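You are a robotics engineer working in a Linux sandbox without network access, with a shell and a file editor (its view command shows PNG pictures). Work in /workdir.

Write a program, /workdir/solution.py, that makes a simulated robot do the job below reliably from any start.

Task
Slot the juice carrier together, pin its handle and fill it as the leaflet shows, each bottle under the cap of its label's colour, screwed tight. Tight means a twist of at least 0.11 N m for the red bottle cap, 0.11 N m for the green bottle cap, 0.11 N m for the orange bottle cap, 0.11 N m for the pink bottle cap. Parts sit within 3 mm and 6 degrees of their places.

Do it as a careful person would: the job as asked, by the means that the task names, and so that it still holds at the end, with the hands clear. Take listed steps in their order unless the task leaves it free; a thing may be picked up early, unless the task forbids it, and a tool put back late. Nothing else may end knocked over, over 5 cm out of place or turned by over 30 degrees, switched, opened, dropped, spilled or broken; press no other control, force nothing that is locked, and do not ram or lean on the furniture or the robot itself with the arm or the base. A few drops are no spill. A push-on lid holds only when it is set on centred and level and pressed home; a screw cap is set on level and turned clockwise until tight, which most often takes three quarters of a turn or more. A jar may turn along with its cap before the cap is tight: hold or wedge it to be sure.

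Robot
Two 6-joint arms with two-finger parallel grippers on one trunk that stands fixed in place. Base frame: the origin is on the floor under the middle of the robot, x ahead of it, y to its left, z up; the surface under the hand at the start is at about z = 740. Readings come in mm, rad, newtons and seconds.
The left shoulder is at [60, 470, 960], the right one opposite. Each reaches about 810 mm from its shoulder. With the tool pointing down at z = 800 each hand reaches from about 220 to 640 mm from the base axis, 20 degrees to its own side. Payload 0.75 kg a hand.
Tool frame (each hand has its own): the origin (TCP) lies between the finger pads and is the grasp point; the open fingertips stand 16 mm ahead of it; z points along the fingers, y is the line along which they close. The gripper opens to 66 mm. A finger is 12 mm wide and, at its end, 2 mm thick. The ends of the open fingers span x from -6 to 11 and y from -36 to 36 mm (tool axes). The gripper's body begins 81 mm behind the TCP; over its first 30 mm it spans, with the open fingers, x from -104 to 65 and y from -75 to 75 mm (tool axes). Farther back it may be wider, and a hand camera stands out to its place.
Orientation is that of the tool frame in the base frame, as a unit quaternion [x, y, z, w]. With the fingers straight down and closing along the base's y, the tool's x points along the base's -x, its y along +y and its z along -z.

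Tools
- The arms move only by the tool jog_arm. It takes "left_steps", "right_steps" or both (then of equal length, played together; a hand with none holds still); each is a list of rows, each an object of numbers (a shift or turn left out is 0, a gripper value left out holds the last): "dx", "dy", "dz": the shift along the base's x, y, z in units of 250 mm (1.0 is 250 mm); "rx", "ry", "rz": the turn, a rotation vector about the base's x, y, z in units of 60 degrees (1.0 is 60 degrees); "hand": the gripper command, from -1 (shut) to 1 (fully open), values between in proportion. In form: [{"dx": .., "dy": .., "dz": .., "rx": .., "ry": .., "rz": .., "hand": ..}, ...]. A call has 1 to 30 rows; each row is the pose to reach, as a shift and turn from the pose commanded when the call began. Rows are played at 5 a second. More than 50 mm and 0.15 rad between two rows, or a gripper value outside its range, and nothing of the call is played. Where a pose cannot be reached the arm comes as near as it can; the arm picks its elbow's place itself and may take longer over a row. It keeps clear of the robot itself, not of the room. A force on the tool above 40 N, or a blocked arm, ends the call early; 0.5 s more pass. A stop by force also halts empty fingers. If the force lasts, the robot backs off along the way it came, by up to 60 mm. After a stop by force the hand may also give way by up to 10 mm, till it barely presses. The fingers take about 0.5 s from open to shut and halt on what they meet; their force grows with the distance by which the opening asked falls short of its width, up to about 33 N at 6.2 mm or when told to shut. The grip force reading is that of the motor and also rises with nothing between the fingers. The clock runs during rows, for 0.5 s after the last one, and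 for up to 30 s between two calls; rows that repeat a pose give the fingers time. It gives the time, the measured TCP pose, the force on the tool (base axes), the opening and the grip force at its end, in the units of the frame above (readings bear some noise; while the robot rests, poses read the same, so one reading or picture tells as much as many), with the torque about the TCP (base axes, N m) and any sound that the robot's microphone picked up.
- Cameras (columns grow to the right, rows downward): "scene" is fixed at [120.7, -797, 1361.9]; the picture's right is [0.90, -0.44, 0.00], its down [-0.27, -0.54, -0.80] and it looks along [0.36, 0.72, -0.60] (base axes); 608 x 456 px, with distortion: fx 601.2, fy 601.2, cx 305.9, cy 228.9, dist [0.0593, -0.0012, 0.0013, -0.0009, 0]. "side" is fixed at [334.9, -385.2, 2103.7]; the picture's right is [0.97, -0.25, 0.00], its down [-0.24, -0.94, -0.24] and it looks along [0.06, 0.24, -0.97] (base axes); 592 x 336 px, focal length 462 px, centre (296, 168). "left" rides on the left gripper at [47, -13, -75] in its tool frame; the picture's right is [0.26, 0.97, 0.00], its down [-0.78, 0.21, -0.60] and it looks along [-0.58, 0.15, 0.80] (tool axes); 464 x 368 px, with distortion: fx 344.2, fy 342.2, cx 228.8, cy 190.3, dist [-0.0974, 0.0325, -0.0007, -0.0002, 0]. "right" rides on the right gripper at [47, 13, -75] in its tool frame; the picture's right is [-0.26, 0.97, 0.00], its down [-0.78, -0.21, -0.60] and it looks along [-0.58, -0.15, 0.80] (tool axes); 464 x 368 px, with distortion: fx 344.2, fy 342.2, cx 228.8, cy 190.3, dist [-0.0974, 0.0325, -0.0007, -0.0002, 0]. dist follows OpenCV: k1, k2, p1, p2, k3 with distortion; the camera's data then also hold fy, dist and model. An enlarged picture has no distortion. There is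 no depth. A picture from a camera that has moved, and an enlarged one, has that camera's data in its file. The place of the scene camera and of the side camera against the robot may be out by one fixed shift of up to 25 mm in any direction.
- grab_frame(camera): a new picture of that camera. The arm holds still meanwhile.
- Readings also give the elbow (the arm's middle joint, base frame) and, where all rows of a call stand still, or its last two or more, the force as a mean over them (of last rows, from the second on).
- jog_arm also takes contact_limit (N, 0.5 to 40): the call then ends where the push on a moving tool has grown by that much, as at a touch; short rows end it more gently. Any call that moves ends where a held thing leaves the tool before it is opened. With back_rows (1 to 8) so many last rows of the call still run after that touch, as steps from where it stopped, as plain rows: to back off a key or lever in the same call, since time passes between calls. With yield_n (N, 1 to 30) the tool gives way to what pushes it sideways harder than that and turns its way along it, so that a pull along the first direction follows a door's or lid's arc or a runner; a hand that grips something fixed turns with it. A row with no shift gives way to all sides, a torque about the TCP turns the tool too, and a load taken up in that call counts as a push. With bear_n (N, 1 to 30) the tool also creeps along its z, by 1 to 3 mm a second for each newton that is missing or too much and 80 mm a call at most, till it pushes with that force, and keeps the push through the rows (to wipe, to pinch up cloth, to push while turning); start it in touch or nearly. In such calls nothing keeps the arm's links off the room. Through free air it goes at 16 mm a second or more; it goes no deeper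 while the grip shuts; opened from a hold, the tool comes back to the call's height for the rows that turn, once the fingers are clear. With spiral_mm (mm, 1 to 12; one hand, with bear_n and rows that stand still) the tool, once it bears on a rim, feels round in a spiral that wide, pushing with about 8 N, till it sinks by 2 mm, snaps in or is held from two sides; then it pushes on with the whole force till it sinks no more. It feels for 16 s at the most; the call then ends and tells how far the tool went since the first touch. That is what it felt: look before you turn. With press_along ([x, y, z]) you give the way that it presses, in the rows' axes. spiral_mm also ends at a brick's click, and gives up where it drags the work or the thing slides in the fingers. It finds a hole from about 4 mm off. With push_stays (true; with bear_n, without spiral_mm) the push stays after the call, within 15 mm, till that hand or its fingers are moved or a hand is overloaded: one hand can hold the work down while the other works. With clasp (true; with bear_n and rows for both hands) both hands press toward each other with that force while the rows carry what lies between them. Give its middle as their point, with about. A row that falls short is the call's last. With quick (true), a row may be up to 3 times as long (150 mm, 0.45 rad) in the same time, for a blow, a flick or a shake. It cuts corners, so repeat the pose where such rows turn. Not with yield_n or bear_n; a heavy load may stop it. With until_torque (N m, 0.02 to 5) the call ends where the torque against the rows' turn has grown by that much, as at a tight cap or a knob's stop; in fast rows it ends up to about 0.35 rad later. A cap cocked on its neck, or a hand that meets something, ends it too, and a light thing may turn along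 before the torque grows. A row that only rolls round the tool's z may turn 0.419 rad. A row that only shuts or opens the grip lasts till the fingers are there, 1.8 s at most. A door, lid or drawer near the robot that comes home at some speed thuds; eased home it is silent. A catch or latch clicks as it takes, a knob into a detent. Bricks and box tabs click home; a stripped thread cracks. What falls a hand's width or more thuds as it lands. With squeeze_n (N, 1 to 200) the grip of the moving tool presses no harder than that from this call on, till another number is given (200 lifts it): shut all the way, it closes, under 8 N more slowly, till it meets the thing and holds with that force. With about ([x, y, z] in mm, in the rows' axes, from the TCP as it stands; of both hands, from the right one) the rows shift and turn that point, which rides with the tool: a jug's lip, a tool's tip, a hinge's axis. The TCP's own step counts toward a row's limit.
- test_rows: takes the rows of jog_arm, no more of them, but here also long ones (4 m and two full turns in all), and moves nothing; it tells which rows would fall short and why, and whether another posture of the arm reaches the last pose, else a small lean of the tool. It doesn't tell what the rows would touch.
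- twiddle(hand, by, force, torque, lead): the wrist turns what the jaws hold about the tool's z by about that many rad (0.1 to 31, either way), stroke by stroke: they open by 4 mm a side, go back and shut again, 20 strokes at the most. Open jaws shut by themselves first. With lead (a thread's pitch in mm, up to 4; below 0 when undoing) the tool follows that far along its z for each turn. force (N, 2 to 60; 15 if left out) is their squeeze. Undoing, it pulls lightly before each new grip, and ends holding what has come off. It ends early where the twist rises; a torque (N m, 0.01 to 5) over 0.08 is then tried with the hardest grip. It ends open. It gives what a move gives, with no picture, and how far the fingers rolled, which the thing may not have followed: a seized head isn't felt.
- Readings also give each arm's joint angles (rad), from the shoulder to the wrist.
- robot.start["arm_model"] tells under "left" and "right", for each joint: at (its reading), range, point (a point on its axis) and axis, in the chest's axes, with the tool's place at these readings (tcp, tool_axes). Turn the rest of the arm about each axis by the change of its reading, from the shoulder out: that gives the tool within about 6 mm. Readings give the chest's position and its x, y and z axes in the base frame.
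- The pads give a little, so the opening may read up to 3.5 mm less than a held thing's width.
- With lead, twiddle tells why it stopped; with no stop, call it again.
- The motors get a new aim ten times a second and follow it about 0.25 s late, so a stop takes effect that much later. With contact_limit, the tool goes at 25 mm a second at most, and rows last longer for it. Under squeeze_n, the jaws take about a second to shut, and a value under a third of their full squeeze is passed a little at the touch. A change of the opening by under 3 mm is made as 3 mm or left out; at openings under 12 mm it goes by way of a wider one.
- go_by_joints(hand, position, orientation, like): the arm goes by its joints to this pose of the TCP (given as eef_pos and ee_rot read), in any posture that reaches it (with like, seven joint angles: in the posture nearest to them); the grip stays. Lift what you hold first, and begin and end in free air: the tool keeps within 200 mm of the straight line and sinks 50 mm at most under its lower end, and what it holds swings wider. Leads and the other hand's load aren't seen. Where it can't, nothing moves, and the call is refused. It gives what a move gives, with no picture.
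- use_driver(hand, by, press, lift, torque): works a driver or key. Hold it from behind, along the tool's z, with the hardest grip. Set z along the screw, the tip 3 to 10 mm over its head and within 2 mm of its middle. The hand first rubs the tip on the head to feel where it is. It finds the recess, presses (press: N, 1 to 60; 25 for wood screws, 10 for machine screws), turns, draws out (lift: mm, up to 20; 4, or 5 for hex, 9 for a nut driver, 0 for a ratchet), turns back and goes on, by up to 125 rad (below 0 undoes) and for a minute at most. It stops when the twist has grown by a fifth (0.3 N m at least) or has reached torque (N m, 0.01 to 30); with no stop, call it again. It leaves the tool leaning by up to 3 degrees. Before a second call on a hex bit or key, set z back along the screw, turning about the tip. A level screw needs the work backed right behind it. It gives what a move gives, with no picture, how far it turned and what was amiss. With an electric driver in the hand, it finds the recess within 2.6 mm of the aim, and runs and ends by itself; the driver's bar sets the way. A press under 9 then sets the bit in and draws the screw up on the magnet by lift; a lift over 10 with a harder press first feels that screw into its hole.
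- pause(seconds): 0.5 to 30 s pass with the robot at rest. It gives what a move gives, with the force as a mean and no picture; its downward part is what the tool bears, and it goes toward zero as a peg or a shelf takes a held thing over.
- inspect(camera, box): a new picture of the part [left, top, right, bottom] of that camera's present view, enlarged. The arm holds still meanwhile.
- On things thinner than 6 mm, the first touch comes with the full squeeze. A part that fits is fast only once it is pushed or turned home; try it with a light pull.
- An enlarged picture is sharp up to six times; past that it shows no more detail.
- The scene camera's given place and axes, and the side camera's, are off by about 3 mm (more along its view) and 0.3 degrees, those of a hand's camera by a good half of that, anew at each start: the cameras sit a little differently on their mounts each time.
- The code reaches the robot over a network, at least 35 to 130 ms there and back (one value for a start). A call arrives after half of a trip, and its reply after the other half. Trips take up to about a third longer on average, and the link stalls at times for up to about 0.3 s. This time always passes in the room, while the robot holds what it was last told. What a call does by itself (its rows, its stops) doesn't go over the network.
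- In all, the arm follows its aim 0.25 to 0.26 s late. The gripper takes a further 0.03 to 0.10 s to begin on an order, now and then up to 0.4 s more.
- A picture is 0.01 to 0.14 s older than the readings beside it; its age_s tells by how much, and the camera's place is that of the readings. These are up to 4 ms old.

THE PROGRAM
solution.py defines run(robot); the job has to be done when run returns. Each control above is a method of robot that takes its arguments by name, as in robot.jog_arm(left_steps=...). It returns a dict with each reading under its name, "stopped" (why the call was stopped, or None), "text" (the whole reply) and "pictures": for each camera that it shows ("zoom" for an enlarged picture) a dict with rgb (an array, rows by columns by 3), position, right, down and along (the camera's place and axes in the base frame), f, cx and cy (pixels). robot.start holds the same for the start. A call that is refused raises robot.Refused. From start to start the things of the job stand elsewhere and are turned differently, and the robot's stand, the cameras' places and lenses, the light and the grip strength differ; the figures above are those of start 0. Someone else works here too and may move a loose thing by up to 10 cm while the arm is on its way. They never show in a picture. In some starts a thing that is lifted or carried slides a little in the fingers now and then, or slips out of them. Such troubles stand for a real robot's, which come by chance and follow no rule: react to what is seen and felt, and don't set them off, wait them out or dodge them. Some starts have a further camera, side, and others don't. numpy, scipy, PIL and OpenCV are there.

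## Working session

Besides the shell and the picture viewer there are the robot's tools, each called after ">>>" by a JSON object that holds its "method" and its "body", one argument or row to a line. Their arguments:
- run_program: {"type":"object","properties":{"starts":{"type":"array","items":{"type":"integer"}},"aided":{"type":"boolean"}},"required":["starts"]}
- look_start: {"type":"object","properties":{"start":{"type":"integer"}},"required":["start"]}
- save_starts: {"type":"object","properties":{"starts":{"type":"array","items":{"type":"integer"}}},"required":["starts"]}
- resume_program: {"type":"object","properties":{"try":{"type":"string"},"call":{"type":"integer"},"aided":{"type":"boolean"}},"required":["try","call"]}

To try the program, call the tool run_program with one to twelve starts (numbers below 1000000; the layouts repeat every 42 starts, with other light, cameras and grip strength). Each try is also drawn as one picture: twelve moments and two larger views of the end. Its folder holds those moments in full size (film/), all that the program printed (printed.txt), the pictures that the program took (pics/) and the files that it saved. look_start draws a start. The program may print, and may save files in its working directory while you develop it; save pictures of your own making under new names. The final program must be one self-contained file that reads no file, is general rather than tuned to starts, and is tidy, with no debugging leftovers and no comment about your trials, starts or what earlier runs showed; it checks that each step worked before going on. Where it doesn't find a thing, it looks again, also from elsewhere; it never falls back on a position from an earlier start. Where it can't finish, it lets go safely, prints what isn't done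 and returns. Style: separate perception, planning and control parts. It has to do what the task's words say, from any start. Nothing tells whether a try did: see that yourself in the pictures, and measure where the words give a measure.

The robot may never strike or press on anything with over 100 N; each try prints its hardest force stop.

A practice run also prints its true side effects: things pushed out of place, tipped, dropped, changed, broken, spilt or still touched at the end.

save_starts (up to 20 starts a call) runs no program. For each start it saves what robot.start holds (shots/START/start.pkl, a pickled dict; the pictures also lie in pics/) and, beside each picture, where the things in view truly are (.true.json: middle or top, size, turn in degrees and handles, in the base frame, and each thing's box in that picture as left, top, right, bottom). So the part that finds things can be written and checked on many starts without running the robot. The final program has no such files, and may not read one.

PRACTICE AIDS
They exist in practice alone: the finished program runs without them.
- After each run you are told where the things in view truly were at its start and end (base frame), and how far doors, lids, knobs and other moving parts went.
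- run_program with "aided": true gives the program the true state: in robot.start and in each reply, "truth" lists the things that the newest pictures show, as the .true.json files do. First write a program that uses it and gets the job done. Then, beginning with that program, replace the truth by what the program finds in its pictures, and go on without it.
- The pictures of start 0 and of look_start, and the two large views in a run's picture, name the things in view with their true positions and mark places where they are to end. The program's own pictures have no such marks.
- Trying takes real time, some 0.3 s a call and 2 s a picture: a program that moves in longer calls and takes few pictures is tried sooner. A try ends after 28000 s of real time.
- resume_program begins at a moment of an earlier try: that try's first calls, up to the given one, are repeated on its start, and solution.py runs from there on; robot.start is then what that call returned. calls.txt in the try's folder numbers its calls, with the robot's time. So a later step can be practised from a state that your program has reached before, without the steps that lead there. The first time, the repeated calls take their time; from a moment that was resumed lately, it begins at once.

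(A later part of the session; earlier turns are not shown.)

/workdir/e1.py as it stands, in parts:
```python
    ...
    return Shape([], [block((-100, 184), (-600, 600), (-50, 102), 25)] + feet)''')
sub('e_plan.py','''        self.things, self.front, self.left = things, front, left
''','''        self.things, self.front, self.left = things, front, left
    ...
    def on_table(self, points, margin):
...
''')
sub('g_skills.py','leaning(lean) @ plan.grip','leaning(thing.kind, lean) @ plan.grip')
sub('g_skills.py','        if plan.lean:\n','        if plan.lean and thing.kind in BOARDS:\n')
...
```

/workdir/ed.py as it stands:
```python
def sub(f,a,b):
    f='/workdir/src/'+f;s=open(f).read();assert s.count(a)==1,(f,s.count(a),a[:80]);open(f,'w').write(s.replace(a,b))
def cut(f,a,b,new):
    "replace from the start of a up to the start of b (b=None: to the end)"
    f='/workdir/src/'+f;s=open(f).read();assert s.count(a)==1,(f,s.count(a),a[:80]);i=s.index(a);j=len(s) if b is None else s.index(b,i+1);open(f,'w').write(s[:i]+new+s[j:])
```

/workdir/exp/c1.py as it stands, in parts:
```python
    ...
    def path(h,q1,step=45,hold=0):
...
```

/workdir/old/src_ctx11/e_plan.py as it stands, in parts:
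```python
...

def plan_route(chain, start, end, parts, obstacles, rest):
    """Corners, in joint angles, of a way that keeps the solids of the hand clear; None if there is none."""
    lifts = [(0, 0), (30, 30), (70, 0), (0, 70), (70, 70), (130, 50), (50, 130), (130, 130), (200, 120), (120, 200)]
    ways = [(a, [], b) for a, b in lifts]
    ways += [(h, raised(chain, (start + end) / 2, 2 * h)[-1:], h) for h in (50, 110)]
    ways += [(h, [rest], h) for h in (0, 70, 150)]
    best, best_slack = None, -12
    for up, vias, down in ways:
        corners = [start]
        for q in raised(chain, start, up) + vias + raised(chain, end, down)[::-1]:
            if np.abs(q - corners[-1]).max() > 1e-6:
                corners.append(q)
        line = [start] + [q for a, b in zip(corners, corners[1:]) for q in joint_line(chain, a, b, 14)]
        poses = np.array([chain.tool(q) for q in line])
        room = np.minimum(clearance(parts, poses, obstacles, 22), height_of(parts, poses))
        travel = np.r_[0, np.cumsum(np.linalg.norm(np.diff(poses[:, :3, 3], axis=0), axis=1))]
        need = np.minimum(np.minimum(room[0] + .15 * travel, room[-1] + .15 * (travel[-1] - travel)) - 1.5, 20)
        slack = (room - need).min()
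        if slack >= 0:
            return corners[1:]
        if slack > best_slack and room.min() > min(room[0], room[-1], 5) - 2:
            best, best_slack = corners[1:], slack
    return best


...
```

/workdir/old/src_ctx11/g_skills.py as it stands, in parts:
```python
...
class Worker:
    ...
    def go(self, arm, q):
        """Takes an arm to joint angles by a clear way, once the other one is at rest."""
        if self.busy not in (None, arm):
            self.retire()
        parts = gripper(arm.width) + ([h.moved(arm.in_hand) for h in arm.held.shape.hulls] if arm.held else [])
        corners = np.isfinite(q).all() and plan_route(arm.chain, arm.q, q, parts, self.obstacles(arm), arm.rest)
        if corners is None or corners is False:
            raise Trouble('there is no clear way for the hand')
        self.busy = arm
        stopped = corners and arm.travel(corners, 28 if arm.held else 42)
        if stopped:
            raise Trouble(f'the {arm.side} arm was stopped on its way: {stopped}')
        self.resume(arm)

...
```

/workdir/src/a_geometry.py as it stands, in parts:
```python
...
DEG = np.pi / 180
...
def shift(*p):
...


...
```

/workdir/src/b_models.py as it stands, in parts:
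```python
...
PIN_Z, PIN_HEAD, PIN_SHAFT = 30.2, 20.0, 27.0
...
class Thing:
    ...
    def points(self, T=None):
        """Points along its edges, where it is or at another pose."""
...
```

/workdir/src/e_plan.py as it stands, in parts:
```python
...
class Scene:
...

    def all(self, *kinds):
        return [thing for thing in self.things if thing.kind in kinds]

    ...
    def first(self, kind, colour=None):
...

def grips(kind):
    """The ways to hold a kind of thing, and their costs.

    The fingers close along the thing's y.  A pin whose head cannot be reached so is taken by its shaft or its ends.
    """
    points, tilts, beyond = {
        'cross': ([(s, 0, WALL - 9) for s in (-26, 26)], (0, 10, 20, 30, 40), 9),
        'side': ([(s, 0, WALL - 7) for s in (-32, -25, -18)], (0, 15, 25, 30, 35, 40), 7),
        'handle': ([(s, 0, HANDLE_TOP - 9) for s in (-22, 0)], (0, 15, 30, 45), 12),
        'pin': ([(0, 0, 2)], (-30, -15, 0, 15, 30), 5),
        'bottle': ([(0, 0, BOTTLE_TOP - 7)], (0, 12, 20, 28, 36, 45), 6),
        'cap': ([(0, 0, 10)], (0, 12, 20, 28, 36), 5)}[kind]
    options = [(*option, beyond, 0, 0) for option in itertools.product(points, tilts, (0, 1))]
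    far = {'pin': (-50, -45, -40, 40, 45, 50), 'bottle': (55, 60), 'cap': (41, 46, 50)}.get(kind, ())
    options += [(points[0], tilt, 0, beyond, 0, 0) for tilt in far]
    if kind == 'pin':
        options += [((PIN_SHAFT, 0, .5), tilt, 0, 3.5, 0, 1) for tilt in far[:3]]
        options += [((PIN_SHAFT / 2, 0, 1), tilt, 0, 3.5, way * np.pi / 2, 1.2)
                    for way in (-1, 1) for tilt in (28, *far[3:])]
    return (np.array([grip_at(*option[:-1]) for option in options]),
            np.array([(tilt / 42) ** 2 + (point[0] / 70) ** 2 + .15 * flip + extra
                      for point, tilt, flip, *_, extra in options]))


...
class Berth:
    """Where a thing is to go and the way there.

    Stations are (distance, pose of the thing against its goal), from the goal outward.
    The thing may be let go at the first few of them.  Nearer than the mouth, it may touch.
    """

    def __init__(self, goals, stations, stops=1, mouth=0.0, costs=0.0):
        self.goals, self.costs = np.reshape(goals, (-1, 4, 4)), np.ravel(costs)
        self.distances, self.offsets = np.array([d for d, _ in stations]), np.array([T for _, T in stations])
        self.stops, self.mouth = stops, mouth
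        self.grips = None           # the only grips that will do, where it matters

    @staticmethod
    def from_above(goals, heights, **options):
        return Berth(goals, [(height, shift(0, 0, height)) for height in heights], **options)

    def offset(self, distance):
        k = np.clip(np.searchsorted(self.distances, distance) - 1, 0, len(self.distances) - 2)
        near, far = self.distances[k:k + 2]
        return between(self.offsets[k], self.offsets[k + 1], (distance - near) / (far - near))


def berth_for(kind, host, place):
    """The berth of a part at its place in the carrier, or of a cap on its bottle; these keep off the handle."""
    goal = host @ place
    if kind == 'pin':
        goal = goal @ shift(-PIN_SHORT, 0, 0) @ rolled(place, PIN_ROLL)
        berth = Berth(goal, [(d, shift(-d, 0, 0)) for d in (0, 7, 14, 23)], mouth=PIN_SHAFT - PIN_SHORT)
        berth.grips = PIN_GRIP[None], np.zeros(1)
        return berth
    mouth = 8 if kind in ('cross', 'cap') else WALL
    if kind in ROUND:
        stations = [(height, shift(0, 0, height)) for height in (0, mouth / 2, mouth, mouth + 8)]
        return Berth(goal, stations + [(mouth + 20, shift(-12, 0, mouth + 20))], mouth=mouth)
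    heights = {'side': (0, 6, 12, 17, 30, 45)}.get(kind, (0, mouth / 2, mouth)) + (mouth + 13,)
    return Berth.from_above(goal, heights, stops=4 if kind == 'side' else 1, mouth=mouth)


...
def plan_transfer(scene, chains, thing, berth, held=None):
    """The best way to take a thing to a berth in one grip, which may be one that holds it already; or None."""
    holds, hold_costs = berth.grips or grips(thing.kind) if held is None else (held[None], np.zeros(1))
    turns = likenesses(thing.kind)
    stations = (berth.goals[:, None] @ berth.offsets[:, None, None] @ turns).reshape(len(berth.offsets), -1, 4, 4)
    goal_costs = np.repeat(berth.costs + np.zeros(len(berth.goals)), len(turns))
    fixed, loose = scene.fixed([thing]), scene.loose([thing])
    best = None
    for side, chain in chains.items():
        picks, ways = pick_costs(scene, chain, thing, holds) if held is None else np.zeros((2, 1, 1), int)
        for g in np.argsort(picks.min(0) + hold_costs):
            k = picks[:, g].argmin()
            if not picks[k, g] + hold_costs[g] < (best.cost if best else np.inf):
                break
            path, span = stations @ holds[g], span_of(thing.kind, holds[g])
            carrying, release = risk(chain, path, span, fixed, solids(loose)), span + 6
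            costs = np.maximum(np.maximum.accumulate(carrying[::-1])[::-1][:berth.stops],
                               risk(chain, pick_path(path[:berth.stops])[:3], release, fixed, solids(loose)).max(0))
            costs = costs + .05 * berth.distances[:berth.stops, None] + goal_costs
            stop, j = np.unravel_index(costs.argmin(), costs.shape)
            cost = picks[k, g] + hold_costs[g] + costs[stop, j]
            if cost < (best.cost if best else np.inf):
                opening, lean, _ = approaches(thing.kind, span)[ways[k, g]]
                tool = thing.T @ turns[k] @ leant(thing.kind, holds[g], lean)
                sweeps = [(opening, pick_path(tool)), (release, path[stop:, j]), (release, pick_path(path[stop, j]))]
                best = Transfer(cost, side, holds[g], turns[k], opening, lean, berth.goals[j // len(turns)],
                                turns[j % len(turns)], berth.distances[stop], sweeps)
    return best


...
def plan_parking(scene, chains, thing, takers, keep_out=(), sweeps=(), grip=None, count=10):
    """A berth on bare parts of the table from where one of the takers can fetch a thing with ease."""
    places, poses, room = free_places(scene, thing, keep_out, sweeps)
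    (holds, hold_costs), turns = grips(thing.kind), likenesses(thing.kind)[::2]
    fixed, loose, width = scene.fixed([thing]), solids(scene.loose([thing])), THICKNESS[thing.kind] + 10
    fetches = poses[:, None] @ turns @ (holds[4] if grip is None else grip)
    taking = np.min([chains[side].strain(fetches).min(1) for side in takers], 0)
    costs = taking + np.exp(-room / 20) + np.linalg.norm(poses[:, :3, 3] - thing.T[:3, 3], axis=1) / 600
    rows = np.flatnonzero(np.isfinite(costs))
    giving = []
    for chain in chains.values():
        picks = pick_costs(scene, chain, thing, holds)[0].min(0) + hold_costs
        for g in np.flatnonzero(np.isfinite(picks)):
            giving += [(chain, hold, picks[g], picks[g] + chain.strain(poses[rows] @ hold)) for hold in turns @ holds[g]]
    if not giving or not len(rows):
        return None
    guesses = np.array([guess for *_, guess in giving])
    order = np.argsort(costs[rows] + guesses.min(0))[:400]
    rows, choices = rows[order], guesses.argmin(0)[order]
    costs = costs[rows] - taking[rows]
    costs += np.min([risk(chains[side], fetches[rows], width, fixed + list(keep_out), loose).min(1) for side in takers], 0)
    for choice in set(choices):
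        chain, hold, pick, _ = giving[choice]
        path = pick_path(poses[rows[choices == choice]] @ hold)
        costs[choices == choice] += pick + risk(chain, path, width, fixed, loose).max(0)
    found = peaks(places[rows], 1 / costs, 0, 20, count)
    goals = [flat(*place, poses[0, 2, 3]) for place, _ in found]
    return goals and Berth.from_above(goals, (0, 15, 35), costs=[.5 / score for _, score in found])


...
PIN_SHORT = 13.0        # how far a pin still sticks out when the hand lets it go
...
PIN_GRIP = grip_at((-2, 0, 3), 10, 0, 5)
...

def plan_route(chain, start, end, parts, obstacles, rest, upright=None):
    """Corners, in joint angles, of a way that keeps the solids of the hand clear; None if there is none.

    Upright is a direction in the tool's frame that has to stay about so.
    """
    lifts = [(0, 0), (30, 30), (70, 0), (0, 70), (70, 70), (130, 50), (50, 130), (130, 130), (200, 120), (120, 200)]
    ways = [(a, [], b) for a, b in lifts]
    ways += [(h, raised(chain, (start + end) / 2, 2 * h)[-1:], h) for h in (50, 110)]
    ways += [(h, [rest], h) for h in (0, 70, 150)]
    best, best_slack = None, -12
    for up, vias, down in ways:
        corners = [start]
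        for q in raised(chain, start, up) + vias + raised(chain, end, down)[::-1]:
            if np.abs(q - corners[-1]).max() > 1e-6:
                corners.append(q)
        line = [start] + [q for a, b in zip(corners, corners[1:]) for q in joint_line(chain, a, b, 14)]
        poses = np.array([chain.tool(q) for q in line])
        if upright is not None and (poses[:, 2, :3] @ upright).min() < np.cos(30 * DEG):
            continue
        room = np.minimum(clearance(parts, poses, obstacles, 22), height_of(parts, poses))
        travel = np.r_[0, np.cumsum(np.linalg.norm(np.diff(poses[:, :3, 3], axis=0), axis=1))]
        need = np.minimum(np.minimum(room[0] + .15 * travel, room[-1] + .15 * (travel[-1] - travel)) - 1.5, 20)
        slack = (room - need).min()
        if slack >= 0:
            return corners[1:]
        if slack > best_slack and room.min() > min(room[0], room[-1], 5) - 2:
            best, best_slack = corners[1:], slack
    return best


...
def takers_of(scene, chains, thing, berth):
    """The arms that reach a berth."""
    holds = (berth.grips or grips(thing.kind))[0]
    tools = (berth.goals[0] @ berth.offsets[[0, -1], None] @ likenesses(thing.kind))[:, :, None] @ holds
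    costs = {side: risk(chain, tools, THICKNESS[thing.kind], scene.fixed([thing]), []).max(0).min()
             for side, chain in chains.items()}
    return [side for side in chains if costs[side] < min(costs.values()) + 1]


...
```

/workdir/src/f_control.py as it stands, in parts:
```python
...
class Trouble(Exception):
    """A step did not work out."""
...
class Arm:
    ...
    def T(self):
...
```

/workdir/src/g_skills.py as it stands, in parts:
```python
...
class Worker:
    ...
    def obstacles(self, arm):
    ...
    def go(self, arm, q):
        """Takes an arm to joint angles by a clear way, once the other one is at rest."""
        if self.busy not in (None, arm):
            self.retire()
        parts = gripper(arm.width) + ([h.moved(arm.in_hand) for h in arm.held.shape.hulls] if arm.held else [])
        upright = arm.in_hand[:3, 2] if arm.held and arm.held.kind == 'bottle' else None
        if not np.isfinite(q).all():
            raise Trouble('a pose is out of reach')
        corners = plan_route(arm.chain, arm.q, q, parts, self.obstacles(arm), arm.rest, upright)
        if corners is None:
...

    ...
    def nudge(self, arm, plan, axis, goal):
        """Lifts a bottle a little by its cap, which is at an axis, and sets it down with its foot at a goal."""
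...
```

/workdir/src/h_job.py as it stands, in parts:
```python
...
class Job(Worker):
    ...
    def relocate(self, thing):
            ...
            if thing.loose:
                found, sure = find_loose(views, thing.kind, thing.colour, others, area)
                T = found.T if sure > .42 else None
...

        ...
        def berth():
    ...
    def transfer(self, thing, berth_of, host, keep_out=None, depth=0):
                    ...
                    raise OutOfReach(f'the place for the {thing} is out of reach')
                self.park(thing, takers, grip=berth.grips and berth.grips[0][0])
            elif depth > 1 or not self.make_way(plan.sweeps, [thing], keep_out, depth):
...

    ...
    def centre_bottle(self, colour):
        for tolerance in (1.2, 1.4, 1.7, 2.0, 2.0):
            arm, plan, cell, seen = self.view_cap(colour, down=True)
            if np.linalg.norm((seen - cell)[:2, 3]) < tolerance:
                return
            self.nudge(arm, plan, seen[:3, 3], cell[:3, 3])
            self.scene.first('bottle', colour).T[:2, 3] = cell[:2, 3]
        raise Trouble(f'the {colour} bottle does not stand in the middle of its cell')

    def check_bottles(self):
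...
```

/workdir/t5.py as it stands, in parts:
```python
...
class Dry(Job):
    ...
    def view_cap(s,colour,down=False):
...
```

```bash
cd /workdir && cat src/a_geometry.py && cat src/c_vision.py
```

```text
"""Builds the juice carrier, pins its handle, fills it and screws the caps on.

Parts of this file: geometry, models, perception, planning, control, the job.
Lengths are in mm, angles in rad, forces in N.  A pose is a 4 x 4 matrix.
"""
import collections
import copy
import itertools

import cv2
import numpy as np
from scipy.spatial import ConvexHull
from scipy.spatial.transform import Rotation

# ======================================================================== geometry

X, Y, Z = np.eye(3)
DEG = np.pi / 180
TABLE = 740.0
SIDES = {'left': -1, 'right': 1}
OTHER = {'left': 'right', 'right': 'left'}


def unit(v):
    return v / (np.linalg.norm(v, axis=-1, keepdims=True) + 1e-12)


def wrap(angle, period=2 * np.pi):
    return (angle + period / 2) % period - period / 2


def rot(v):
    """Rotation matrix of a rotation vector."""
    return cv2.Rodrigues(np.asarray(v, float))[0]


def rotvec(R):
    return Rotation.from_matrix(R).as_rotvec()


def pose(R, p):
    T = np.eye(4)
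    T[:3, :3], T[:3, 3] = R, p
    return T


def shift(*p):
    return pose(np.eye(3), np.ravel(p))


def spin(v):
    return pose(rot(v), 0)


def flat(x, y, yaw=0.0, z=TABLE):
    return pose(rot(Z * yaw), [x, y, z])


def inv(T):
    return pose(T[:3, :3].T, -T[:3, :3].T @ T[:3, 3])


def apply(T, points):
    return np.asarray(points) @ T[:3, :3].T + T[:3, 3]


def twist(x):
    return pose(rot(x[3:]), x[:3])


def untwist(T):
    return np.r_[T[:3, 3], rotvec(T[:3, :3])]


def yaw_of(T):
    return np.arctan2(T[1, 0], T[0, 0])


def lean_of(T):
    return np.arccos(np.clip(T[2, 2], -1, 1))


def gap(A, B):
    return np.linalg.norm(A[:3, 3] - B[:3, 3])


def alike(A, B, mm, degrees):
    return gap(A, B) < mm and abs(yaw_of(inv(A) @ B)) < degrees * DEG


def between(A, B, t):
    R = rot(t * rotvec(B[:3, :3] @ A[:3, :3].T)) @ A[:3, :3]
    return pose(R, A[:3, 3] + t * (B[:3, 3] - A[:3, 3]))


DOWN = spin(Y * np.pi)


def pointing(azimuth, tilt, roll=0.0):
    """Tool turned from straight down so that it points out towards an azimuth."""
    return spin(Z * azimuth) @ spin(-Y * tilt) @ DOWN @ spin(Z * roll)


class Chain:
    """Kinematics and weight of one arm, from the joint angles as they are read.

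    Its errors are the offsets of the six joints, a twist of its foot and a twist of its camera.
    """

    UPPER = np.array([59.55, 0, 300])
    FORE = 300.0
    HAND = 199.8
    LOW = np.array([-1.9, -1.5, 0.5, -2.4, 0.28, -2.95])      # the range that plans keep to
    HIGH = np.array([1.9, 1.15, 2.8, 2.4, 2.1, 2.95])
    STRETCH = np.array([[0, 0, -.14, 0, -.16, 0], [0, .055, 0, 0, 0, 0]])      # what is added to it for far things

    def __init__(self, side, errors=np.zeros(18)):
        self.sign = s = SIDES[side]
        self.offsets, self.limits = errors[:6], np.array([self.LOW, self.HIGH])
        self.foot = shift(60, -470 * s, 960) @ twist(errors[6:12])
        self.shoulder = self.foot[:3, 3]
        along = unit(np.array([-.5762, -.1531 * s, .8028]))
        down = unit(np.cross(along, [-.2564 * s, .9666, 0]))
        self.mount = pose(np.c_[np.cross(down, along), down, along], [47, 12.6 * s, -76.55]) @ twist(errors[12:])

    def stretched(self):
        """The same arm, allowed nearly to the ends of its joints' range."""
        chain = copy.copy(self)
        chain.limits = self.limits + self.STRETCH
        return chain

    def links(self, q):
        """Points on the joint axes, the axes, and the tool's pose."""
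        s, q = self.sign, q + self.offsets
        waist = self.foot[:3, :3] @ rot(Z * s * q[0])
        elbow = self.shoulder + waist @ rot(Y * q[1]) @ self.UPPER
        fore = waist @ rot(Y * (q[1] + q[2]))
        wrist = elbow + fore[:, 2] * self.FORE
        rolled = fore @ rot(Z * s * q[3])
        R = rolled @ rot(Y * q[4]) @ rot(Z * s * q[5])
        points = np.array([self.shoulder, self.shoulder, elbow, wrist, wrist, wrist])
        axes = np.array([s * waist[:, 2], waist[:, 1], waist[:, 1], s * fore[:, 2], rolled[:, 1], s * R[:, 2]])
        return points, axes, pose(R, wrist + R[:, 2] * self.HAND)

    def tool(self, q):
        return self.links(q)[2]

    def jacobian(self, q, point=None):
        points, axes, T = self.links(q)
        return np.c_[np.cross(axes, (T[:3, 3] if point is None else point) - points), axes].T

    def weight(self, q):
        """Joint torques (N m) from the arm's own weight."""
        points, axes, T = self.links(q)
        shoulder, elbow, wrist = points[1:4]
        masses = [(1, .79, .3 * shoulder + .7 * elbow), (2, .32, .65 * elbow + .35 * wrist),
                  (3, .41, .15 * elbow + .85 * wrist), (4, .115, wrist + T[:3, 2] * 40),
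                  (5, .7, wrist + T[:3, 2] * 110 - T[:3, 0] * 10)]
        levers = np.cross(axes, Z)
        return sum((np.arange(6) <= last) * mass * 9.81e-3 * ((centre - points) * levers).sum(1)
                   for last, mass, centre in masses)

    def solve(self, T):
        """Joint angles for one tool pose or an array of them; NaN beyond the arm's length."""
        s, a, b = self.sign, np.linalg.norm(self.UPPER), self.FORE
        T = inv(self.foot) @ T
        x, y, z = np.moveaxis(T[..., :3, 3] - T[..., :3, 2] * self.HAND, -1, 0)
        azimuth, slope, d = np.arctan2(y, x), np.arctan2(np.hypot(x, y), z), np.sqrt(x * x + y * y + z * z)
        with np.errstate(invalid='ignore'):
            upper = slope - np.arccos((a * a + d * d - b * b) / (2 * a * d))
            fore = slope + np.arccos((b * b + d * d - a * a) / (2 * b * d))
        upper = upper - np.arctan2(self.UPPER[0], self.UPPER[2])
        ca, sa, cf, sf = (v[..., None] for v in (np.cos(azimuth), np.sin(azimuth), np.cos(fore), np.sin(fore)))
        outward, across = ca * T[..., 0, :3] + sa * T[..., 1, :3], ca * T[..., 1, :3] - sa * T[..., 0, :3]
        under, along = cf * outward - sf * T[..., 2, :3], sf * outward + cf * T[..., 2, :3]
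        q = [s * azimuth, upper, fore - upper, s * np.arctan2(across[..., 2], under[..., 2]),
             np.arccos(along[..., 2].clip(-1, 1)), s * np.arctan2(along[..., 1], -along[..., 0])]
        return np.stack(q, -1) - self.offsets

    def strain(self, T):
        """Nought for a tool pose that is reached with ease, one at the end of the range, infinite beyond."""
        q = self.solve(T)
        within = ((q > self.limits[0]) & (q < self.limits[1])).all(-1)
        return np.where(within, np.exp(-np.minimum(q - self.LOW, self.HIGH - q) / .2).sum(-1), np.inf)

    def forearm(self, T):
        """Points along the axis of the forearm, for an array of tool poses."""
        q = self.solve(T) + self.offsets
        azimuth, slope = self.sign * q[..., 0], q[..., 1] + q[..., 2]
        along = np.stack([np.sin(slope) * np.cos(azimuth), np.sin(slope) * np.sin(azimuth), np.cos(slope)], -1)
        wrist = T[..., :3, 3] - T[..., :3, 2] * self.HAND
        return wrist - np.multiply.outer(np.arange(40, self.FORE, 40), along @ self.foot[:3, :3].T)

    def joints_read(self, reply, side):
        """Joint angles from a reply, sharpened by its finer reading of the tool's pose."""
        q = np.array(reply[side + '_joint angles'])[[0, 1, 3, 4, 5, 6]]
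        T = self.tool(q)
        R = Rotation.from_quat(reply[side + '_ee_rot']).as_matrix()
        miss = np.r_[reply[side + '_eef_pos'] - T[:3, 3], rotvec(R @ T[:3, :3].T)]
        trust = 1 / np.repeat([.12, .0015], 3)
        J = self.jacobian(q) * trust[:, None]
        return q + np.linalg.solve(J.T @ J + np.eye(6) / .00065 ** 2, J.T @ (miss * trust))

    def looking_at(self, target, azimuth, tilt, distance, roll=0.0):
        """Tool pose that brings a point into the part of the picture above the fingers."""
        T = pointing(azimuth, tilt, roll)
        sight = self.mount[:3, :3] @ unit(np.array([0, -.26, 1]))
        return shift(target - T[:3, :3] @ (self.mount[:3, 3] + distance * sight)) @ T


NOMINAL = {side: Chain(side) for side in SIDES}
from b_models import *
# ======================================================================== perception: pictures


def spread(mm, degrees):
    """Expected error of a pose, per axis of a twist."""
    return np.r_[np.broadcast_to(mm, 3), np.broadcast_to(degrees, 3) * DEG]


def hidden(points, eye, hulls):
    """Which points have a solid between them and the eye."""
    out = np.zeros(len(points), bool)
    sights = eye - points
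    lengths = np.linalg.norm(sights, axis=1)
    for hull in hulls:
        offset = hull.centre - points
        along = np.clip((offset * sights).sum(1) / lengths, 0, lengths)
        near = np.flatnonzero(~out & ((offset ** 2).sum(1) - along ** 2 < hull.radius ** 2))
        if len(near):
            depth = -(points[near] @ hull.planes[:, :3].T + hull.planes[:, 3] + .2)
            rate = sights[near] @ hull.planes[:, :3].T
            t = depth / np.where(np.abs(rate) < 1e-9, 1e-9, rate)
            entering = rate <= -1e-9
            out[near] = np.where(entering, t, 0).max(1).clip(0) < np.where(entering, 1, t).min(1).clip(None, 1)
    return out


# Colours after white balance: range of hue (degrees), of saturation, and of value against the table's.
COLOURS = [('red', (-7, 9), (.2, 1), (.1, 9)), ('pink', (-40, -8), (.2, 1), (.3, 9)),
           ('orange', (20, 34), (.56, 1), (.4, 9)), ('orange', (17, 29), (.3, 1), (1.06, 9)),
           ('green', (50, 135), (.2, 1), (.2, 9)), ('brown', (13, 26), (.2, .6), (.15, 1.1)),
           ('wood', (27, 42), (.18, .54), (.2, 9)), ('plain', (-999, 999), (-1, .16), (.55, 9)),
           ('vivid', (-999, 999), (.3, 1), (.25, 9))]


class View:
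    """One picture, the pose of its camera, and the solids of the robot in front of it."""

    def __init__(self, picture, camera, joints=None):
        self.camera, self.joints, self.white, self.posture = camera, joints, None, {}
        self.rgb = np.ascontiguousarray(picture['rgb'][..., :3])
        self.size = np.array(self.rgb.shape[1::-1])
        self.f = np.array([picture['f'], picture.get('fy') or picture['f']])
        self.c = np.array([picture['cx'], picture['cy']]) - .5
        self.dist = np.zeros(5) if picture.get('dist') is None else np.array(picture['dist'], float)
        U, _, V = np.linalg.svd(np.c_[picture['right'], picture['down'], picture['along']])
        self.given = self.T = pose(U @ V, picture['position'])
        self.blockers = []
        self.doubt = spread(.3, .1)
        self.image = cv2.GaussianBlur(np.log(self.rgb.astype(np.float32) + 20), (0, 0), .6)
        self._directions, self._hsv, self._colours = None, None, {}

    def project(self, points):
        """Pixels of points given in the camera's frame."""
        u = points[..., :2] / np.maximum(points[..., 2:], 1e-3)
        k1, k2, p1, p2, k3 = self.dist
        x, y = u[..., :1].clip(-2, 2), u[..., 1:].clip(-2, 2)
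        r = np.minimum(x * x + y * y, 1.5)
        skew = np.concatenate([2 * p1 * x * y + p2 * (r + 2 * x * x), p1 * (r + 2 * y * y) + 2 * p2 * x * y], -1)
        return (u * (1 + r * (k1 + r * (k2 + r * k3))) + skew) * self.f + self.c

    def pixels(self, points):
        return self.project(apply(inv(self.T), points))

    def inside(self, pixels, border=3):
        return ((pixels > border) & (pixels < self.size - 1 - border)).all(-1)

    def scale(self, point):
        """Pixels per mm at a point."""
        return self.f[0] / max(apply(inv(self.T), point)[2], 20)

    def sees(self, points, others=()):
        local = apply(inv(self.T), points)
        ok = self.inside(self.project(local)) & (local[:, 2] > 5)
        ok[ok] = ~hidden(points[ok], self.T[:3, 3], list(others) + self.blockers)
        return ok

    def marks(self, shape, T, others=()):
        """The marks of a shape, in its own frame, that the picture should show."""
        eye = apply(inv(T), self.T[:3, 3])
        marks = shape.marks(eye)
        sight = unit(eye - marks[:, :3])
        marks = marks[np.maximum((sight * marks[:, 6:9]).sum(1), (sight * marks[:, 9:12]).sum(1)) > 0]
        marks = marks[~hidden(marks[:, :3], eye, shape.hulls)]
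        return marks[self.sees(apply(T, marks[:, :3]), others)]

    def normals(self, marks, T):
        """Pixels of marks and the picture's directions across them; T leads into the camera's frame."""
        points = apply(T, marks[:, :3])
        pixels = self.project(points)
        along = unit(self.project(points + .1 * marks[:, 3:6] @ T[:3, :3].T) - pixels)
        return pixels, along[:, ::-1] * [-1, 1]

    def edges_near(self, pixels, normals, radius):
        """Offsets and trust of the four strongest edges across each mark."""
        t = np.arange(-radius - 1, radius + 1.01, .5)
        profile = 0
        for aside in (-1.5, 0, 1.5):
            grid = (pixels + aside * normals[:, ::-1] * [-1, 1])[:, None] + t[:, None] * normals[:, None]
            profile = profile + cv2.remap(self.image, grid.astype(np.float32), None, cv2.INTER_LINEAR,
                                          borderMode=cv2.BORDER_REPLICATE) / 3
        change = profile[:, 2:] - profile[:, :-2]
        grey = change.mean(2)
        g = np.sqrt(grey ** 2 + 4 * ((change - grey[..., None]) ** 2).mean(2))
        before, here, after = g[:, :-2], g[:, 1:-1], g[:, 2:]
        peak = (here > before) & (here >= after)
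        offset = np.where(peak, t[2:-2] + .25 * (before - after) / np.minimum(before - 2 * here + after, -1e-9), 0)
        best = np.argsort(-here * peak, 1)[:, :4]
        strength = np.take_along_axis(here * peak, best, 1)
        trust = strength ** 2 / (strength ** 2 + .04 ** 2) * np.sqrt(strength / (strength[:, :1] + 1e-6))
        return np.take_along_axis(offset, best, 1), trust

    def blocked(self):
        """Mask of the pixels that the robot covers."""
        mask = np.zeros(self.rgb.shape[:2], np.uint8)
        for hull in self.blockers:
            points = apply(inv(self.T), hull.points)
            points = points[(points[:, 2] > 5) & (np.abs(points[:, :2]).max(1) < 4 * points[:, 2])]
            if len(points) > 2:
                outline = cv2.convexHull(self.project(points).clip(-9999, 9999).astype(np.int32))
                cv2.fillConvexPoly(mask, outline, 1)
        return cv2.dilate(mask, np.ones((11, 11))) > 0

    def balance(self):
        """The colour of the grey table in this picture."""
        if self.white is None:
            high, low = self.rgb.max(2), self.rgb.min(2)
            grey = (high - low < .25 * high) & (high > .6 * np.percentile(high, 80))
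            self.white = np.median(self.rgb[grey], 0) if grey.any() else np.full(3, 128)
        return self.white

    def colour(self, name):
        """How well each pixel has a colour, from 0 to 1."""
        if self._hsv is None:
            rgb = cv2.GaussianBlur(self.rgb.astype(np.float32), (0, 0), .8) / self.balance()
            hue, saturation, value = cv2.split(cv2.cvtColor(np.float32(rgb), cv2.COLOR_RGB2HSV))
            self._hsv = wrap(hue - 90, 360) + 90, saturation * value / (value + .1), value
        if name not in self._colours:
            fits = [[(np.minimum(channel - low, high - channel) / soft + .5).clip(0, 1)
                     for channel, (low, high), soft in zip(self._hsv, ranges, (4, .08, .15))]
                    for colour, *ranges in COLOURS if colour == name]
            self._colours[name] = np.min(fits, 1).max(0)
        return self._colours[name]

    def directions(self, blur):
        """For eight directions, how near each pixel is to an edge that faces that way."""
        if self._directions is None:
            gx, gy = (cv2.Sobel(self.image, cv2.CV_32F, dx, 1 - dx, scale=1 / 8) for dx in (1, 0))

            def product(a, b):
                return 4 * (a * b).mean(2) - 3 * a.mean(2) * b.mean(2)

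            xx, yy, xy = product(gx, gx), product(gy, gy), product(gx, gy)
            cosine, sine = np.array([xx - yy, 2 * xy]) / (xx + yy + .03 ** 2)
            self._directions = [np.float32(np.maximum(cosine * np.cos(a) + sine * np.sin(a), 0) ** 2)
                                for a in np.arange(8) * np.pi / 4]
        blocked, kernel = self.blocked(), np.ones((2 * int(blur / 2) + 1,) * 2)
        maps = np.array([cv2.GaussianBlur(cv2.dilate(m, kernel), (0, 0), blur) for m in self._directions])
        maps -= maps[:, ~blocked].mean() if not blocked.all() else 0
        maps[:, blocked] = 0
        return maps


def sample(image, pixels, layer=None):
    """Values of a map at pixels, nought outside it."""
    height, width = image.shape[-2:]
    x, y = np.moveaxis(np.rint(pixels.clip(-1, 9999)).astype(int), -1, 0)
    inside = (x >= 0) & (y >= 0) & (x < width) & (y < height)
    index = (y.clip(0, height - 1), x.clip(0, width - 1))
    return inside * image[index if layer is None else (layer,) + index]


def seek(views, shape, T, axes, others=(), pivot=np.zeros(3)):
    """The pose whose edges the pictures bear out best; axes holds the values to try per axis of a twist."""
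    offsets = np.array(list(itertools.product(*[np.atleast_1d(a) for a in axes])), float)
    turns = Rotation.from_rotvec(offsets[:, 3:]).as_matrix()
    step = max([np.diff(a).min() for a in axes[:3] if np.size(a) > 1] + [1.0])
    score = np.zeros(len(offsets))
    for view in views:
        marks = view.marks(shape, T, others)
        if len(marks) < 8:
            continue
        marks = marks[::len(marks) // 150 + 1]
        into = inv(view.T) @ T
        normals = view.normals(marks, into)[1]
        layers = np.rint(np.arctan2(normals[:, 1], normals[:, 0]) / (np.pi / 8)).astype(int) % 8
        maps = view.directions(np.clip(.5 * step * view.scale(T[:3, 3]), 1, 8))
        for rows in np.array_split(np.arange(len(offsets)), len(offsets) // 2000 + 1):
            points = (marks[:, :3] - pivot) @ turns[rows].transpose(0, 2, 1) + offsets[rows, None, :3] + pivot
            score[rows] += sample(maps, view.project(apply(into, points)), layers) @ marks[:, 12]
    return T @ shift(pivot) @ twist(offsets[score.argmax()]) @ shift(-pivot)


def steps(reach, step):
    count = int(np.ceil(reach / step))
    return np.arange(-count, count + 1) * step


class Fit:
    """One shape to be fitted: its pose, how far that may be out, and how well it then matches."""

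    def __init__(self, shape, T, doubt, seen_by=None):
        self.shape, self.T, self.doubt, self.seen_by = shape, T, doubt, seen_by
        self.match, self.count, self.covariance = 0.0, 0, np.diag(doubt ** 2)


def align(views, fits, others=(), reach=3.0):
    """Moves shapes and cameras, each within its doubt, till the edges match; reach is in mm."""
    doubts = np.concatenate([item.doubt for item in fits + views])
    starts = [item.T for item in fits + views]
    x = np.zeros(len(doubts))
    for share in (1, .6, .35, .2, .1):
        solids = [[h.moved(fit.T) for h in fit.shape.hulls] for fit in fits]
        pairs = []
        for (i, fit), (j, view) in itertools.product(enumerate(fits), enumerate(views, len(fits))):
            if fit.seen_by is None or view in fit.seen_by:
                rest = [h for k, hulls in enumerate(solids) if k != i for h in hulls]
                marks = view.marks(fit.shape, fit.T, rest + list(others))
                if len(marks):
                    pixels, normals = view.normals(marks, inv(view.T) @ fit.T)
                    scale = view.scale(apply(fit.T, marks[:, :3].mean(0)))
                    radius = np.ceil(np.clip(reach * share * scale, max(2, .5 * scale), 30))
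                    pairs.append((i, j, marks, pixels, normals, radius, scale,
                                  *view.edges_near(pixels, normals, radius)))
        for _ in range(3):
            H, b = np.eye(len(x)), -x
            matched = np.zeros((len(fits), 2))
            for i, j, marks, pixels, normals, radius, scale, offsets, trust in pairs:
                fit, view = fits[i], views[j - len(fits)]
                T = inv(view.T) @ fit.T
                points = apply(T, marks[:, :3])
                misses = offsets - ((view.project(points) - pixels) * normals).sum(1, keepdims=True)
                belief = trust * np.exp(-.5 * (misses / (radius / 3)) ** 2)
                belief /= belief.sum(1, keepdims=True) + .1
                weight = belief.sum(1)
                miss = (belief * misses).sum(1) / (weight + 1e-9)
                matched[i] += (weight > .5) @ marks[:, 12], marks[:, 12].sum()
                weight = weight * marks[:, 12] / (1.2 ** 2 + (.5 * scale) ** 2)
                g = normals * view.f
                g = np.c_[g, -(g * points[:, :2]).sum(1) / points[:, 2]] / points[:, 2:]
                own = g @ T[:3, :3]
                index = np.r_[6 * i:6 * i + 6, 6 * j:6 * j + 6]
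                J = np.c_[own, np.cross(marks[:, :3], own), -g, -np.cross(points, g)] * doubts[index]
                H[np.ix_(index, index)] += J.T @ (J * weight[:, None])
                b[index] += J.T @ (weight * miss)
            x = x + np.linalg.solve(H, b)
            for item, start, change in zip(fits + views, starts, (x * doubts).reshape(-1, 6)):
                item.T = start @ twist(change)
    covariance = np.linalg.inv(H) * np.outer(doubts, doubts)
    for i, fit in enumerate(fits):
        fit.count = matched[i, 1]
        fit.match = matched[i, 0] / max(fit.count, 10)
        fit.covariance = covariance[6 * i:6 * i + 6, 6 * i:6 * i + 6]
    for view, start in zip(views, starts[len(fits):]):
        view.T = start


class Calibration:
    """Errors of the arms and true places of the cameras, found from sightings of the carrier's floor."""

    ARM_DOUBT = np.r_[.02, .008, .008, .045, .03, .045, spread([5, 5, 3], [.3, .3, .01]), spread(1.3, .2)]
    FIXED_DOUBT = spread(15, .35)

    def __init__(self):
        self.reset()

    def reset(self):
        self.errors = {side: np.zeros(18) for side in SIDES}
        self.chains = dict(NOMINAL)
        self.place, self.sightings = None, []       # the floor's x, y and yaw

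    def forget(self, camera):
        self.sightings = [sighting for sighting in self.sightings if sighting[0] != camera]

    def camera_pose(self, camera, given, joints):
        """Where a camera truly is: a fixed one from its given pose, a hand's from the arm's joints."""
        if camera not in SIDES:
            return given @ twist(self.errors.setdefault(camera, np.zeros(6)))
        return self.chains[camera].tool(joints) @ self.chains[camera].mount

    def count(self, camera):
        return sum(sighting[0] == camera for sighting in self.sightings)

    def add(self, view, fit):
        """Notes a free fit of the floor."""
        noise = spread(.35, .12) if view.camera in SIDES else spread(.2, .05)
        root = np.linalg.cholesky(np.linalg.inv(fit.covariance + np.diag(noise ** 2))).T
        self.sightings.append((view.camera, view.given, view.joints, inv(view.T) @ fit.T, root))

    def solve(self, rounds=4):
        """Robust least squares; returns how far each sighting is from agreeing, in sigmas."""
        cameras = list(self.errors)
        starts = dict(zip(cameras, np.cumsum([0] + [len(self.errors[c]) for c in cameras])))
        prior = np.concatenate([self.ARM_DOUBT if c in SIDES else self.FIXED_DOUBT for c in cameras])
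        size = len(prior) + 3
        for _ in range(rounds):
            H, b, misses = np.eye(size) * 1e-5, np.zeros(size), []
            H[:len(prior), :len(prior)] += np.diag(prior ** -2)
            b[:len(prior)] = -np.concatenate([self.errors[c] for c in cameras]) / prior ** 2
            for camera, given, joints, seen, root in self.sightings:
                C, P = self.camera_pose(camera, given, joints), flat(*self.place)
                motions = motions_of(C, P[:3, 3])
                if camera in SIDES:
                    chain = self.chains[camera]
                    motions = np.vstack([chain.jacobian(joints, P[:3, 3]).T, motions_of(chain.foot, P[:3, 3]), motions])
                J = np.zeros((size, 6))
                J[starts[camera]:][:len(motions)] = motions
                J[-3:] = -np.eye(6)[[0, 1, 5]]
                J = root @ (J.reshape(-1, 3) @ P[:3, :3]).reshape(size, 6).T
                miss = root @ untwist(inv(P) @ C @ seen)
                misses.append(np.linalg.norm(miss) / 6 ** .5)
                weight = 1 / (1 + (misses[-1] / 3) ** 2)
                H += weight * J.T @ J
                b -= weight * J.T @ miss
            change = np.linalg.solve(H, b)
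            for c in cameras:
                self.errors[c] = self.errors[c] + change[starts[c]:][:len(self.errors[c])]
            self.chains.update({side: Chain(side, self.errors[side]) for side in SIDES})
            self.place = self.place + change[-3:]
        return np.array(misses)


def motions_of(frame, point):
    """How a point and its axes move under each of the six twists of a frame that carries it."""
    axes = frame[:3, :3].T
    return np.block([[axes, 0 * axes], [np.cross(axes, point - frame[:3, 3]), axes]])
```

```bash
cd /workdir && rm -rf old/src_ctx12 && cp -r src old/src_ctx12 && cat > /tmp/e.py <<'EOF'
import sys; sys.path[:0]=['/workdir']
from ed import *
sub('g_skills.py', """        upright = arm.in_hand[:3, 2] if arm.held and arm.held.kind == 'bottle' else None
""", "")
sub('g_skills.py', "self.obstacles(arm), arm.rest, upright)", "self.obstacles(arm), arm.rest)")
sub('e_plan.py', '''def plan_route(chain, start, end, parts, obstacles, rest, upright=None):
    """Corners, in joint angles, of a way that keeps the solids of the hand clear; None if there is none.

    Upright is a direction in the tool's frame that has to stay about so.
    """''', '''def plan_route(chain, start, end, parts, obstacles, rest):
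    """Corners, in joint angles, of a way that keeps the solids of the hand clear; None if there is none."""''')
sub('e_plan.py', """        if upright is not None and (poses[:, 2, :3] @ upright).min() < np.cos(30 * DEG):
            continue
""", "")
# far grips only for parking
sub('e_plan.py', '''def grips(kind):
    """The ways to hold a kind of thing, and their costs.

    The fingers close along the thing's y.  A pin whose head cannot be reached so is taken by its shaft or its ends.
    """''', '''def grips(kind, far=True):
    """The ways to hold a kind of thing, and their costs; the far ones only serve to bring it nearer.

    The fingers close along the thing's y.  A pin whose head cannot be reached so is taken by its shaft or its ends.
    """''')
sub('e_plan.py', """    far = {'pin': (-50, -45, -40, 40, 45, 50), 'bottle': (55, 60), 'cap': (41, 46, 50)}.get(kind, ())
    options += [(points[0], tilt, 0, beyond, 0, 0) for tilt in far]
    if kind == 'pin':
        options += [((PIN_SHAFT, 0, .5), tilt, 0, 3.5, 0, 1) for tilt in far[:3]]
        options += [((PIN_SHAFT / 2, 0, 1), tilt, 0, 3.5, way * np.pi / 2, 1.2)
                    for way in (-1, 1) for tilt in (28, *far[3:])]""",
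"""    steep = {'pin': (-50, -45, -40, 40, 45, 50), 'bottle': (55, 60), 'cap': (41, 46, 50)}.get(kind, ())
    options += [(points[0], tilt, 0, beyond, 0, 0) for tilt in steep if far]
    if kind == 'pin':
        options += [((PIN_SHAFT, 0, .5), tilt, 0, 3.5, 0, 1) for tilt in steep[:3]]
        options += [((PIN_SHAFT / 2, 0, 1), tilt, 0, 3.5, way * np.pi / 2, 1.2)
                    for way in (-1, 1) for tilt in (28, *steep[3:])]""")
sub('e_plan.py', '''    The thing may be let go at the first few of them.  Nearer than the mouth, it may touch.
    """

    def __init__(self, goals, stations, stops=1, mouth=0.0, costs=0.0):''', '''    The thing may be let go at the first few of them.  Nearer than the mouth, it may touch.
    Where not every grip will do, the holds are those that will, and their costs.
    """

    def __init__(self, goals, stations, stops=1, mouth=0.0, costs=0.0, holds=None):''')
sub('e_plan.py', """        self.stops, self.mouth = stops, mouth
        self.grips = None           # the only grips that will do, where it matters
""", """        self.stops, self.mouth, self.holds = stops, mouth, holds
""")
sub('e_plan.py', """        berth = Berth(goal, [(d, shift(-d, 0, 0)) for d in (0, 7, 14, 23)], mouth=PIN_SHAFT - PIN_SHORT)
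        berth.grips = PIN_GRIP[None], np.zeros(1)
        return berth
""", """        stations = [(distance, shift(-distance, 0, 0)) for distance in (0, 7, 14, 23)]
        return Berth(goal, stations, mouth=PIN_SHAFT - PIN_SHORT, holds=(PIN_GRIP[None], np.zeros(1)))
""")
sub('e_plan.py', """        return Berth(goal, stations + [(mouth + 20, shift(-12, 0, mouth + 20))], mouth=mouth)""",
"""        stations.append((mouth + 20, shift(-12, 0, mouth + 20)))
        return Berth(goal, stations, mouth=mouth, holds=grips(kind, far=False))""")
sub('e_plan.py', "berth.grips or grips(thing.kind) if held", "berth.holds or grips(thing.kind) if held")
sub('e_plan.py', "holds = (berth.grips or grips(thing.kind))[0]", "holds = (berth.holds or grips(thing.kind))[0]")
sub('h_job.py', "grip=berth.grips and berth.grips[0][0])", "grip=PIN_GRIP if thing.kind == 'pin' else None)")
# edges
sub('e_plan.py', """    costs = taking + np.exp(-room / 20) + np.linalg.norm(poses[:, :3, 3] - thing.T[:3, 3], axis=1) / 600
""", """    brink = np.minimum(places[:, 0] - scene.front, scene.left - places[:, 1]) - 40
    costs = taking + np.exp(-room / 20) + np.linalg.norm(poses[:, :3, 3] - thing.T[:3, 3], axis=1) / 600
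    costs += (1.2 if thing.kind == 'bottle' else .5) * np.exp(-brink / 30)
""")
sub('e_plan.py', '''    def all(self, *kinds):''', '''    def on_table(self, area):
        """The part of an area that is on the table."""
        (near, far), (right, left) = area
        return (max(near, self.front), max(far, self.front)), (min(right, self.left), min(left, self.left))

    def all(self, *kinds):''')
sub('h_job.py', "thing.kind, thing.colour, others, area)", "thing.kind, thing.colour, others, self.scene.on_table(area))")
# last look
sub('h_job.py', """        for tolerance in (1.2, 1.4, 1.7, 2.0, 2.0):
            arm, plan, cell, seen = self.view_cap(colour, down=True)
            if np.linalg.norm((seen - cell)[:2, 3]) < tolerance:
                return
            self.nudge(arm, plan, seen[:3, 3], cell[:3, 3])
            self.scene.first('bottle', colour).T[:2, 3] = cell[:2, 3]
        raise Trouble(f'the {colour} bottle does not stand in the middle of its cell')
""", """        for attempt, tolerance in enumerate((1.2, 1.4, 1.7, 2.0, 2.0, 2.2)):
            arm, plan, cell, seen = self.view_cap(colour, down=True)
            if np.linalg.norm((seen - cell)[:2, 3]) < tolerance:
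                return
            if attempt < 5:
                self.nudge(arm, plan, seen[:3, 3], cell[:3, 3])
                self.scene.first('bottle', colour).T[:2, 3] = cell[:2, 3]
        raise Trouble(f'the {colour} bottle does not stand in the middle of its cell')
""")
EOF
python /tmp/e.py && grep -n "\.grips\b" src/*.py t5.py; cat t5.py; grep -E "nudge miss|cap at" runs/035_start3/log.txt | tail -30
```

```text
from dbg import *
import builtins,time,traceback
builtins.note=lambda *a:None;builtins.dump=lambda *a,**k:None;builtins.DEV={'n':0};builtins.traceback=traceback
from h_job import *
def P(*a): print(*a,end=' ',flush=True)
def world(s):
    W=pickle.load(open(f'old/world{s}.pkl','rb'));th=[Thing(k,T,c) for k,T,c in W['things']]+[Thing('stand',flat(0,0))]
    return Scene(th,*W['table']),{h:Chain(h,W['errors'][h]) for h in SIDES}
class A:
    def __init__(s,side,ch): s.side=side;s.chain=ch;s.held=None
class Dry(Job):
    def __init__(s,sc,ch): s.scene=sc;s.ch=ch;s.arms={h:A(h,ch[h]) for h in ch};s.busy=None;s.n=0
    chains=property(lambda s:s.ch)
    def survey(s): pass
    def refresh(s): pass
    def relocate(s,t): pass
    def retire(s): pass
    def watch(s,t): pass
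    def recover(s,t,a): P('!!',repr(t));Job.recover(s,t,a)
    def take(s,t,plan): s.arms[plan.side].held=t;t.T=t.T@plan.likeness;return True
    def put(s,plan,berth,host):
        t=s.arms[plan.side].held;t.T=plan.goal@plan.turn;s.n+=not host
        P(('%s%.1f' if host else '(%s %%s%%.1f)'%t)%(plan.side[0],plan.cost))
    def let_go(s,arm): arm.held=None
    def drag(s,plan): s.n+=1;T=plan.sites[-1]@flat(*np.random.randn(3)*[1.5,1.5,.02],0);s.scene.move_carrier(T);P('=>[%d %d %d]%s%.1f'%(*T[:2,3],yaw_of(T)/DEG,plan.side[0],plan.cost));return True
    def misfit(s,part,place):
        part.k=getattr(part,'k',0)+1
        return np.array([-13,0,0,.3,0,0])*[part.k<2,1,1,part.k in(1,2,4),1,1]*(part.kind=='pin')
    def squeeze(s,arm,pin,place,choice,above): pin.T=s.scene.carrier.T@place@rolled(place,PIN_ROLL);P('<%s>'%arm.side[0]);return above
    def roll(s,arm,*a): P('<%s>'%arm.side[0])
    def view_cap(s,colour,down=False):
        b,c=s.scene.first('bottle',colour),s.scene.first('cap',colour);c.T=b.T@shift(0,0,CAP_DOWN);plan=plan_strokes(s.scene,s.chains,b,c)
        if plan is None: raise OutOfReach('turn')
        return None,plan,b.T,c.T
    def run_down(s,arm,plan,*a): P('%s%.1fw%.0f'%(plan.side[0],plan.cost,plan.sweep/DEG))
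    def tighten_cap(s,c): pass
    def centre_bottle(s,*a): pass
    def check_bottles(s): pass
if __name__=='__main__':
  for s in (map(int,sys.argv[1:]) if sys.argv[1:] else S12):
    j=Dry(*world(s));t0=time.time();T=j.scene.carrier.T;P(s,'[%d %d %d]'%(*T[:2,3],yaw_of(T)/DEG))
    for d,*step in j.steps():
        if 'reach' in d: P('|')
        try: j.carry_out(*step)
        except Trouble as e: P('FAILED',d,e);break
    print('extra',j.n,'%.0fs'%(time.time()-t0))
cap at [-3.1  4.1  0.3] 0.07 strokes right 3.04 28.00 35.00
nudge miss [ 1.4 -0.8 -1.7] by [-1.5 -7.5]
cap at [-1.4  2.9  4.3] 1.41 strokes right 3.56 22.00 35.00
cap at [-4.3  2.8  0.1] 0.97 strokes right 3.82 22.00 25.00
cap at [-4.5  3.   0.2] 0.06 strokes right 4.60 34.00 25.00
nudge miss [-0.3  0.7 -0.4] by [ 6.8 -7.7]
cap at [-4.  -1.1 -0. ] 0.13 strokes left 2.66 22.00 35.00
nudge miss [ 1.   0.6 -0.6] by [4.  0.6]
cap at [2.  0.4 0. ] 0.05 strokes left 3.01 22.00 35.00
nudge miss [-2.1  1.7 -1.7] by [-2.  0.]
cap at [-1.7  2.8 -0. ] 0.07 strokes left 3.01 22.00 35.00
nudge miss [-0.1 -0.2  0.6] by [ 1.4 -2.9]
cap at [-0.1 -0.6  0. ] 0.04 strokes left 3.01 22.00 35.00
cap at [-3.5  3.8 -0.2] 0.03 strokes left 2.61 22.00 45.00
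nudge miss [-1.1 -0.8  0. ] by [ 2.9 -4.3]
cap at [ 1.2 -1.  -0.2] 0.03 strokes left 2.78 22.00 35.00
nudge miss [ 2.2 -1.8  0.5] by [-1.   1.1]
cap at [ 4.1 -2.5 -0.3] 0.05 strokes left 2.78 22.00 35.00
nudge miss [-0.4  0.4 -1.8] by [-3.7  3. ]
cap at [-2.2  0.3 -0.1] 0.09 strokes left 2.78 22.00 35.00
nudge miss [-0.5 -0.4  0.1] by [ 1.9 -0.6]
cap at [ 1.9 -0.6 -0.3] 0.08 strokes left 2.79 22.00 35.00
nudge miss [-0.3  0.5 -1.8] by [-1.9  0.9]
cap at [ 0.1  0.7 -0.1] 0.08 strokes left 2.80 22.00 35.00
cap at [ 2.9 -3.2 -0.1] 0.04 strokes right 2.16 22.00 55.00
nudge miss [-0.6 -1.1 -0.6] by [-2.4  3.6]
cap at [-0.6 -0.7  0.2] 0.12 strokes right 2.55 28.00 45.00
cap at [ 4.1 -2.8  0.7] 0.11 strokes right 2.11 22.00 55.00
nudge miss [-0.6 -0.1 -1. ] by [-3.7  3.6]
cap at [-0.9  0.1  0.4] 0.07 strokes right 2.68 22.00 35.00
```

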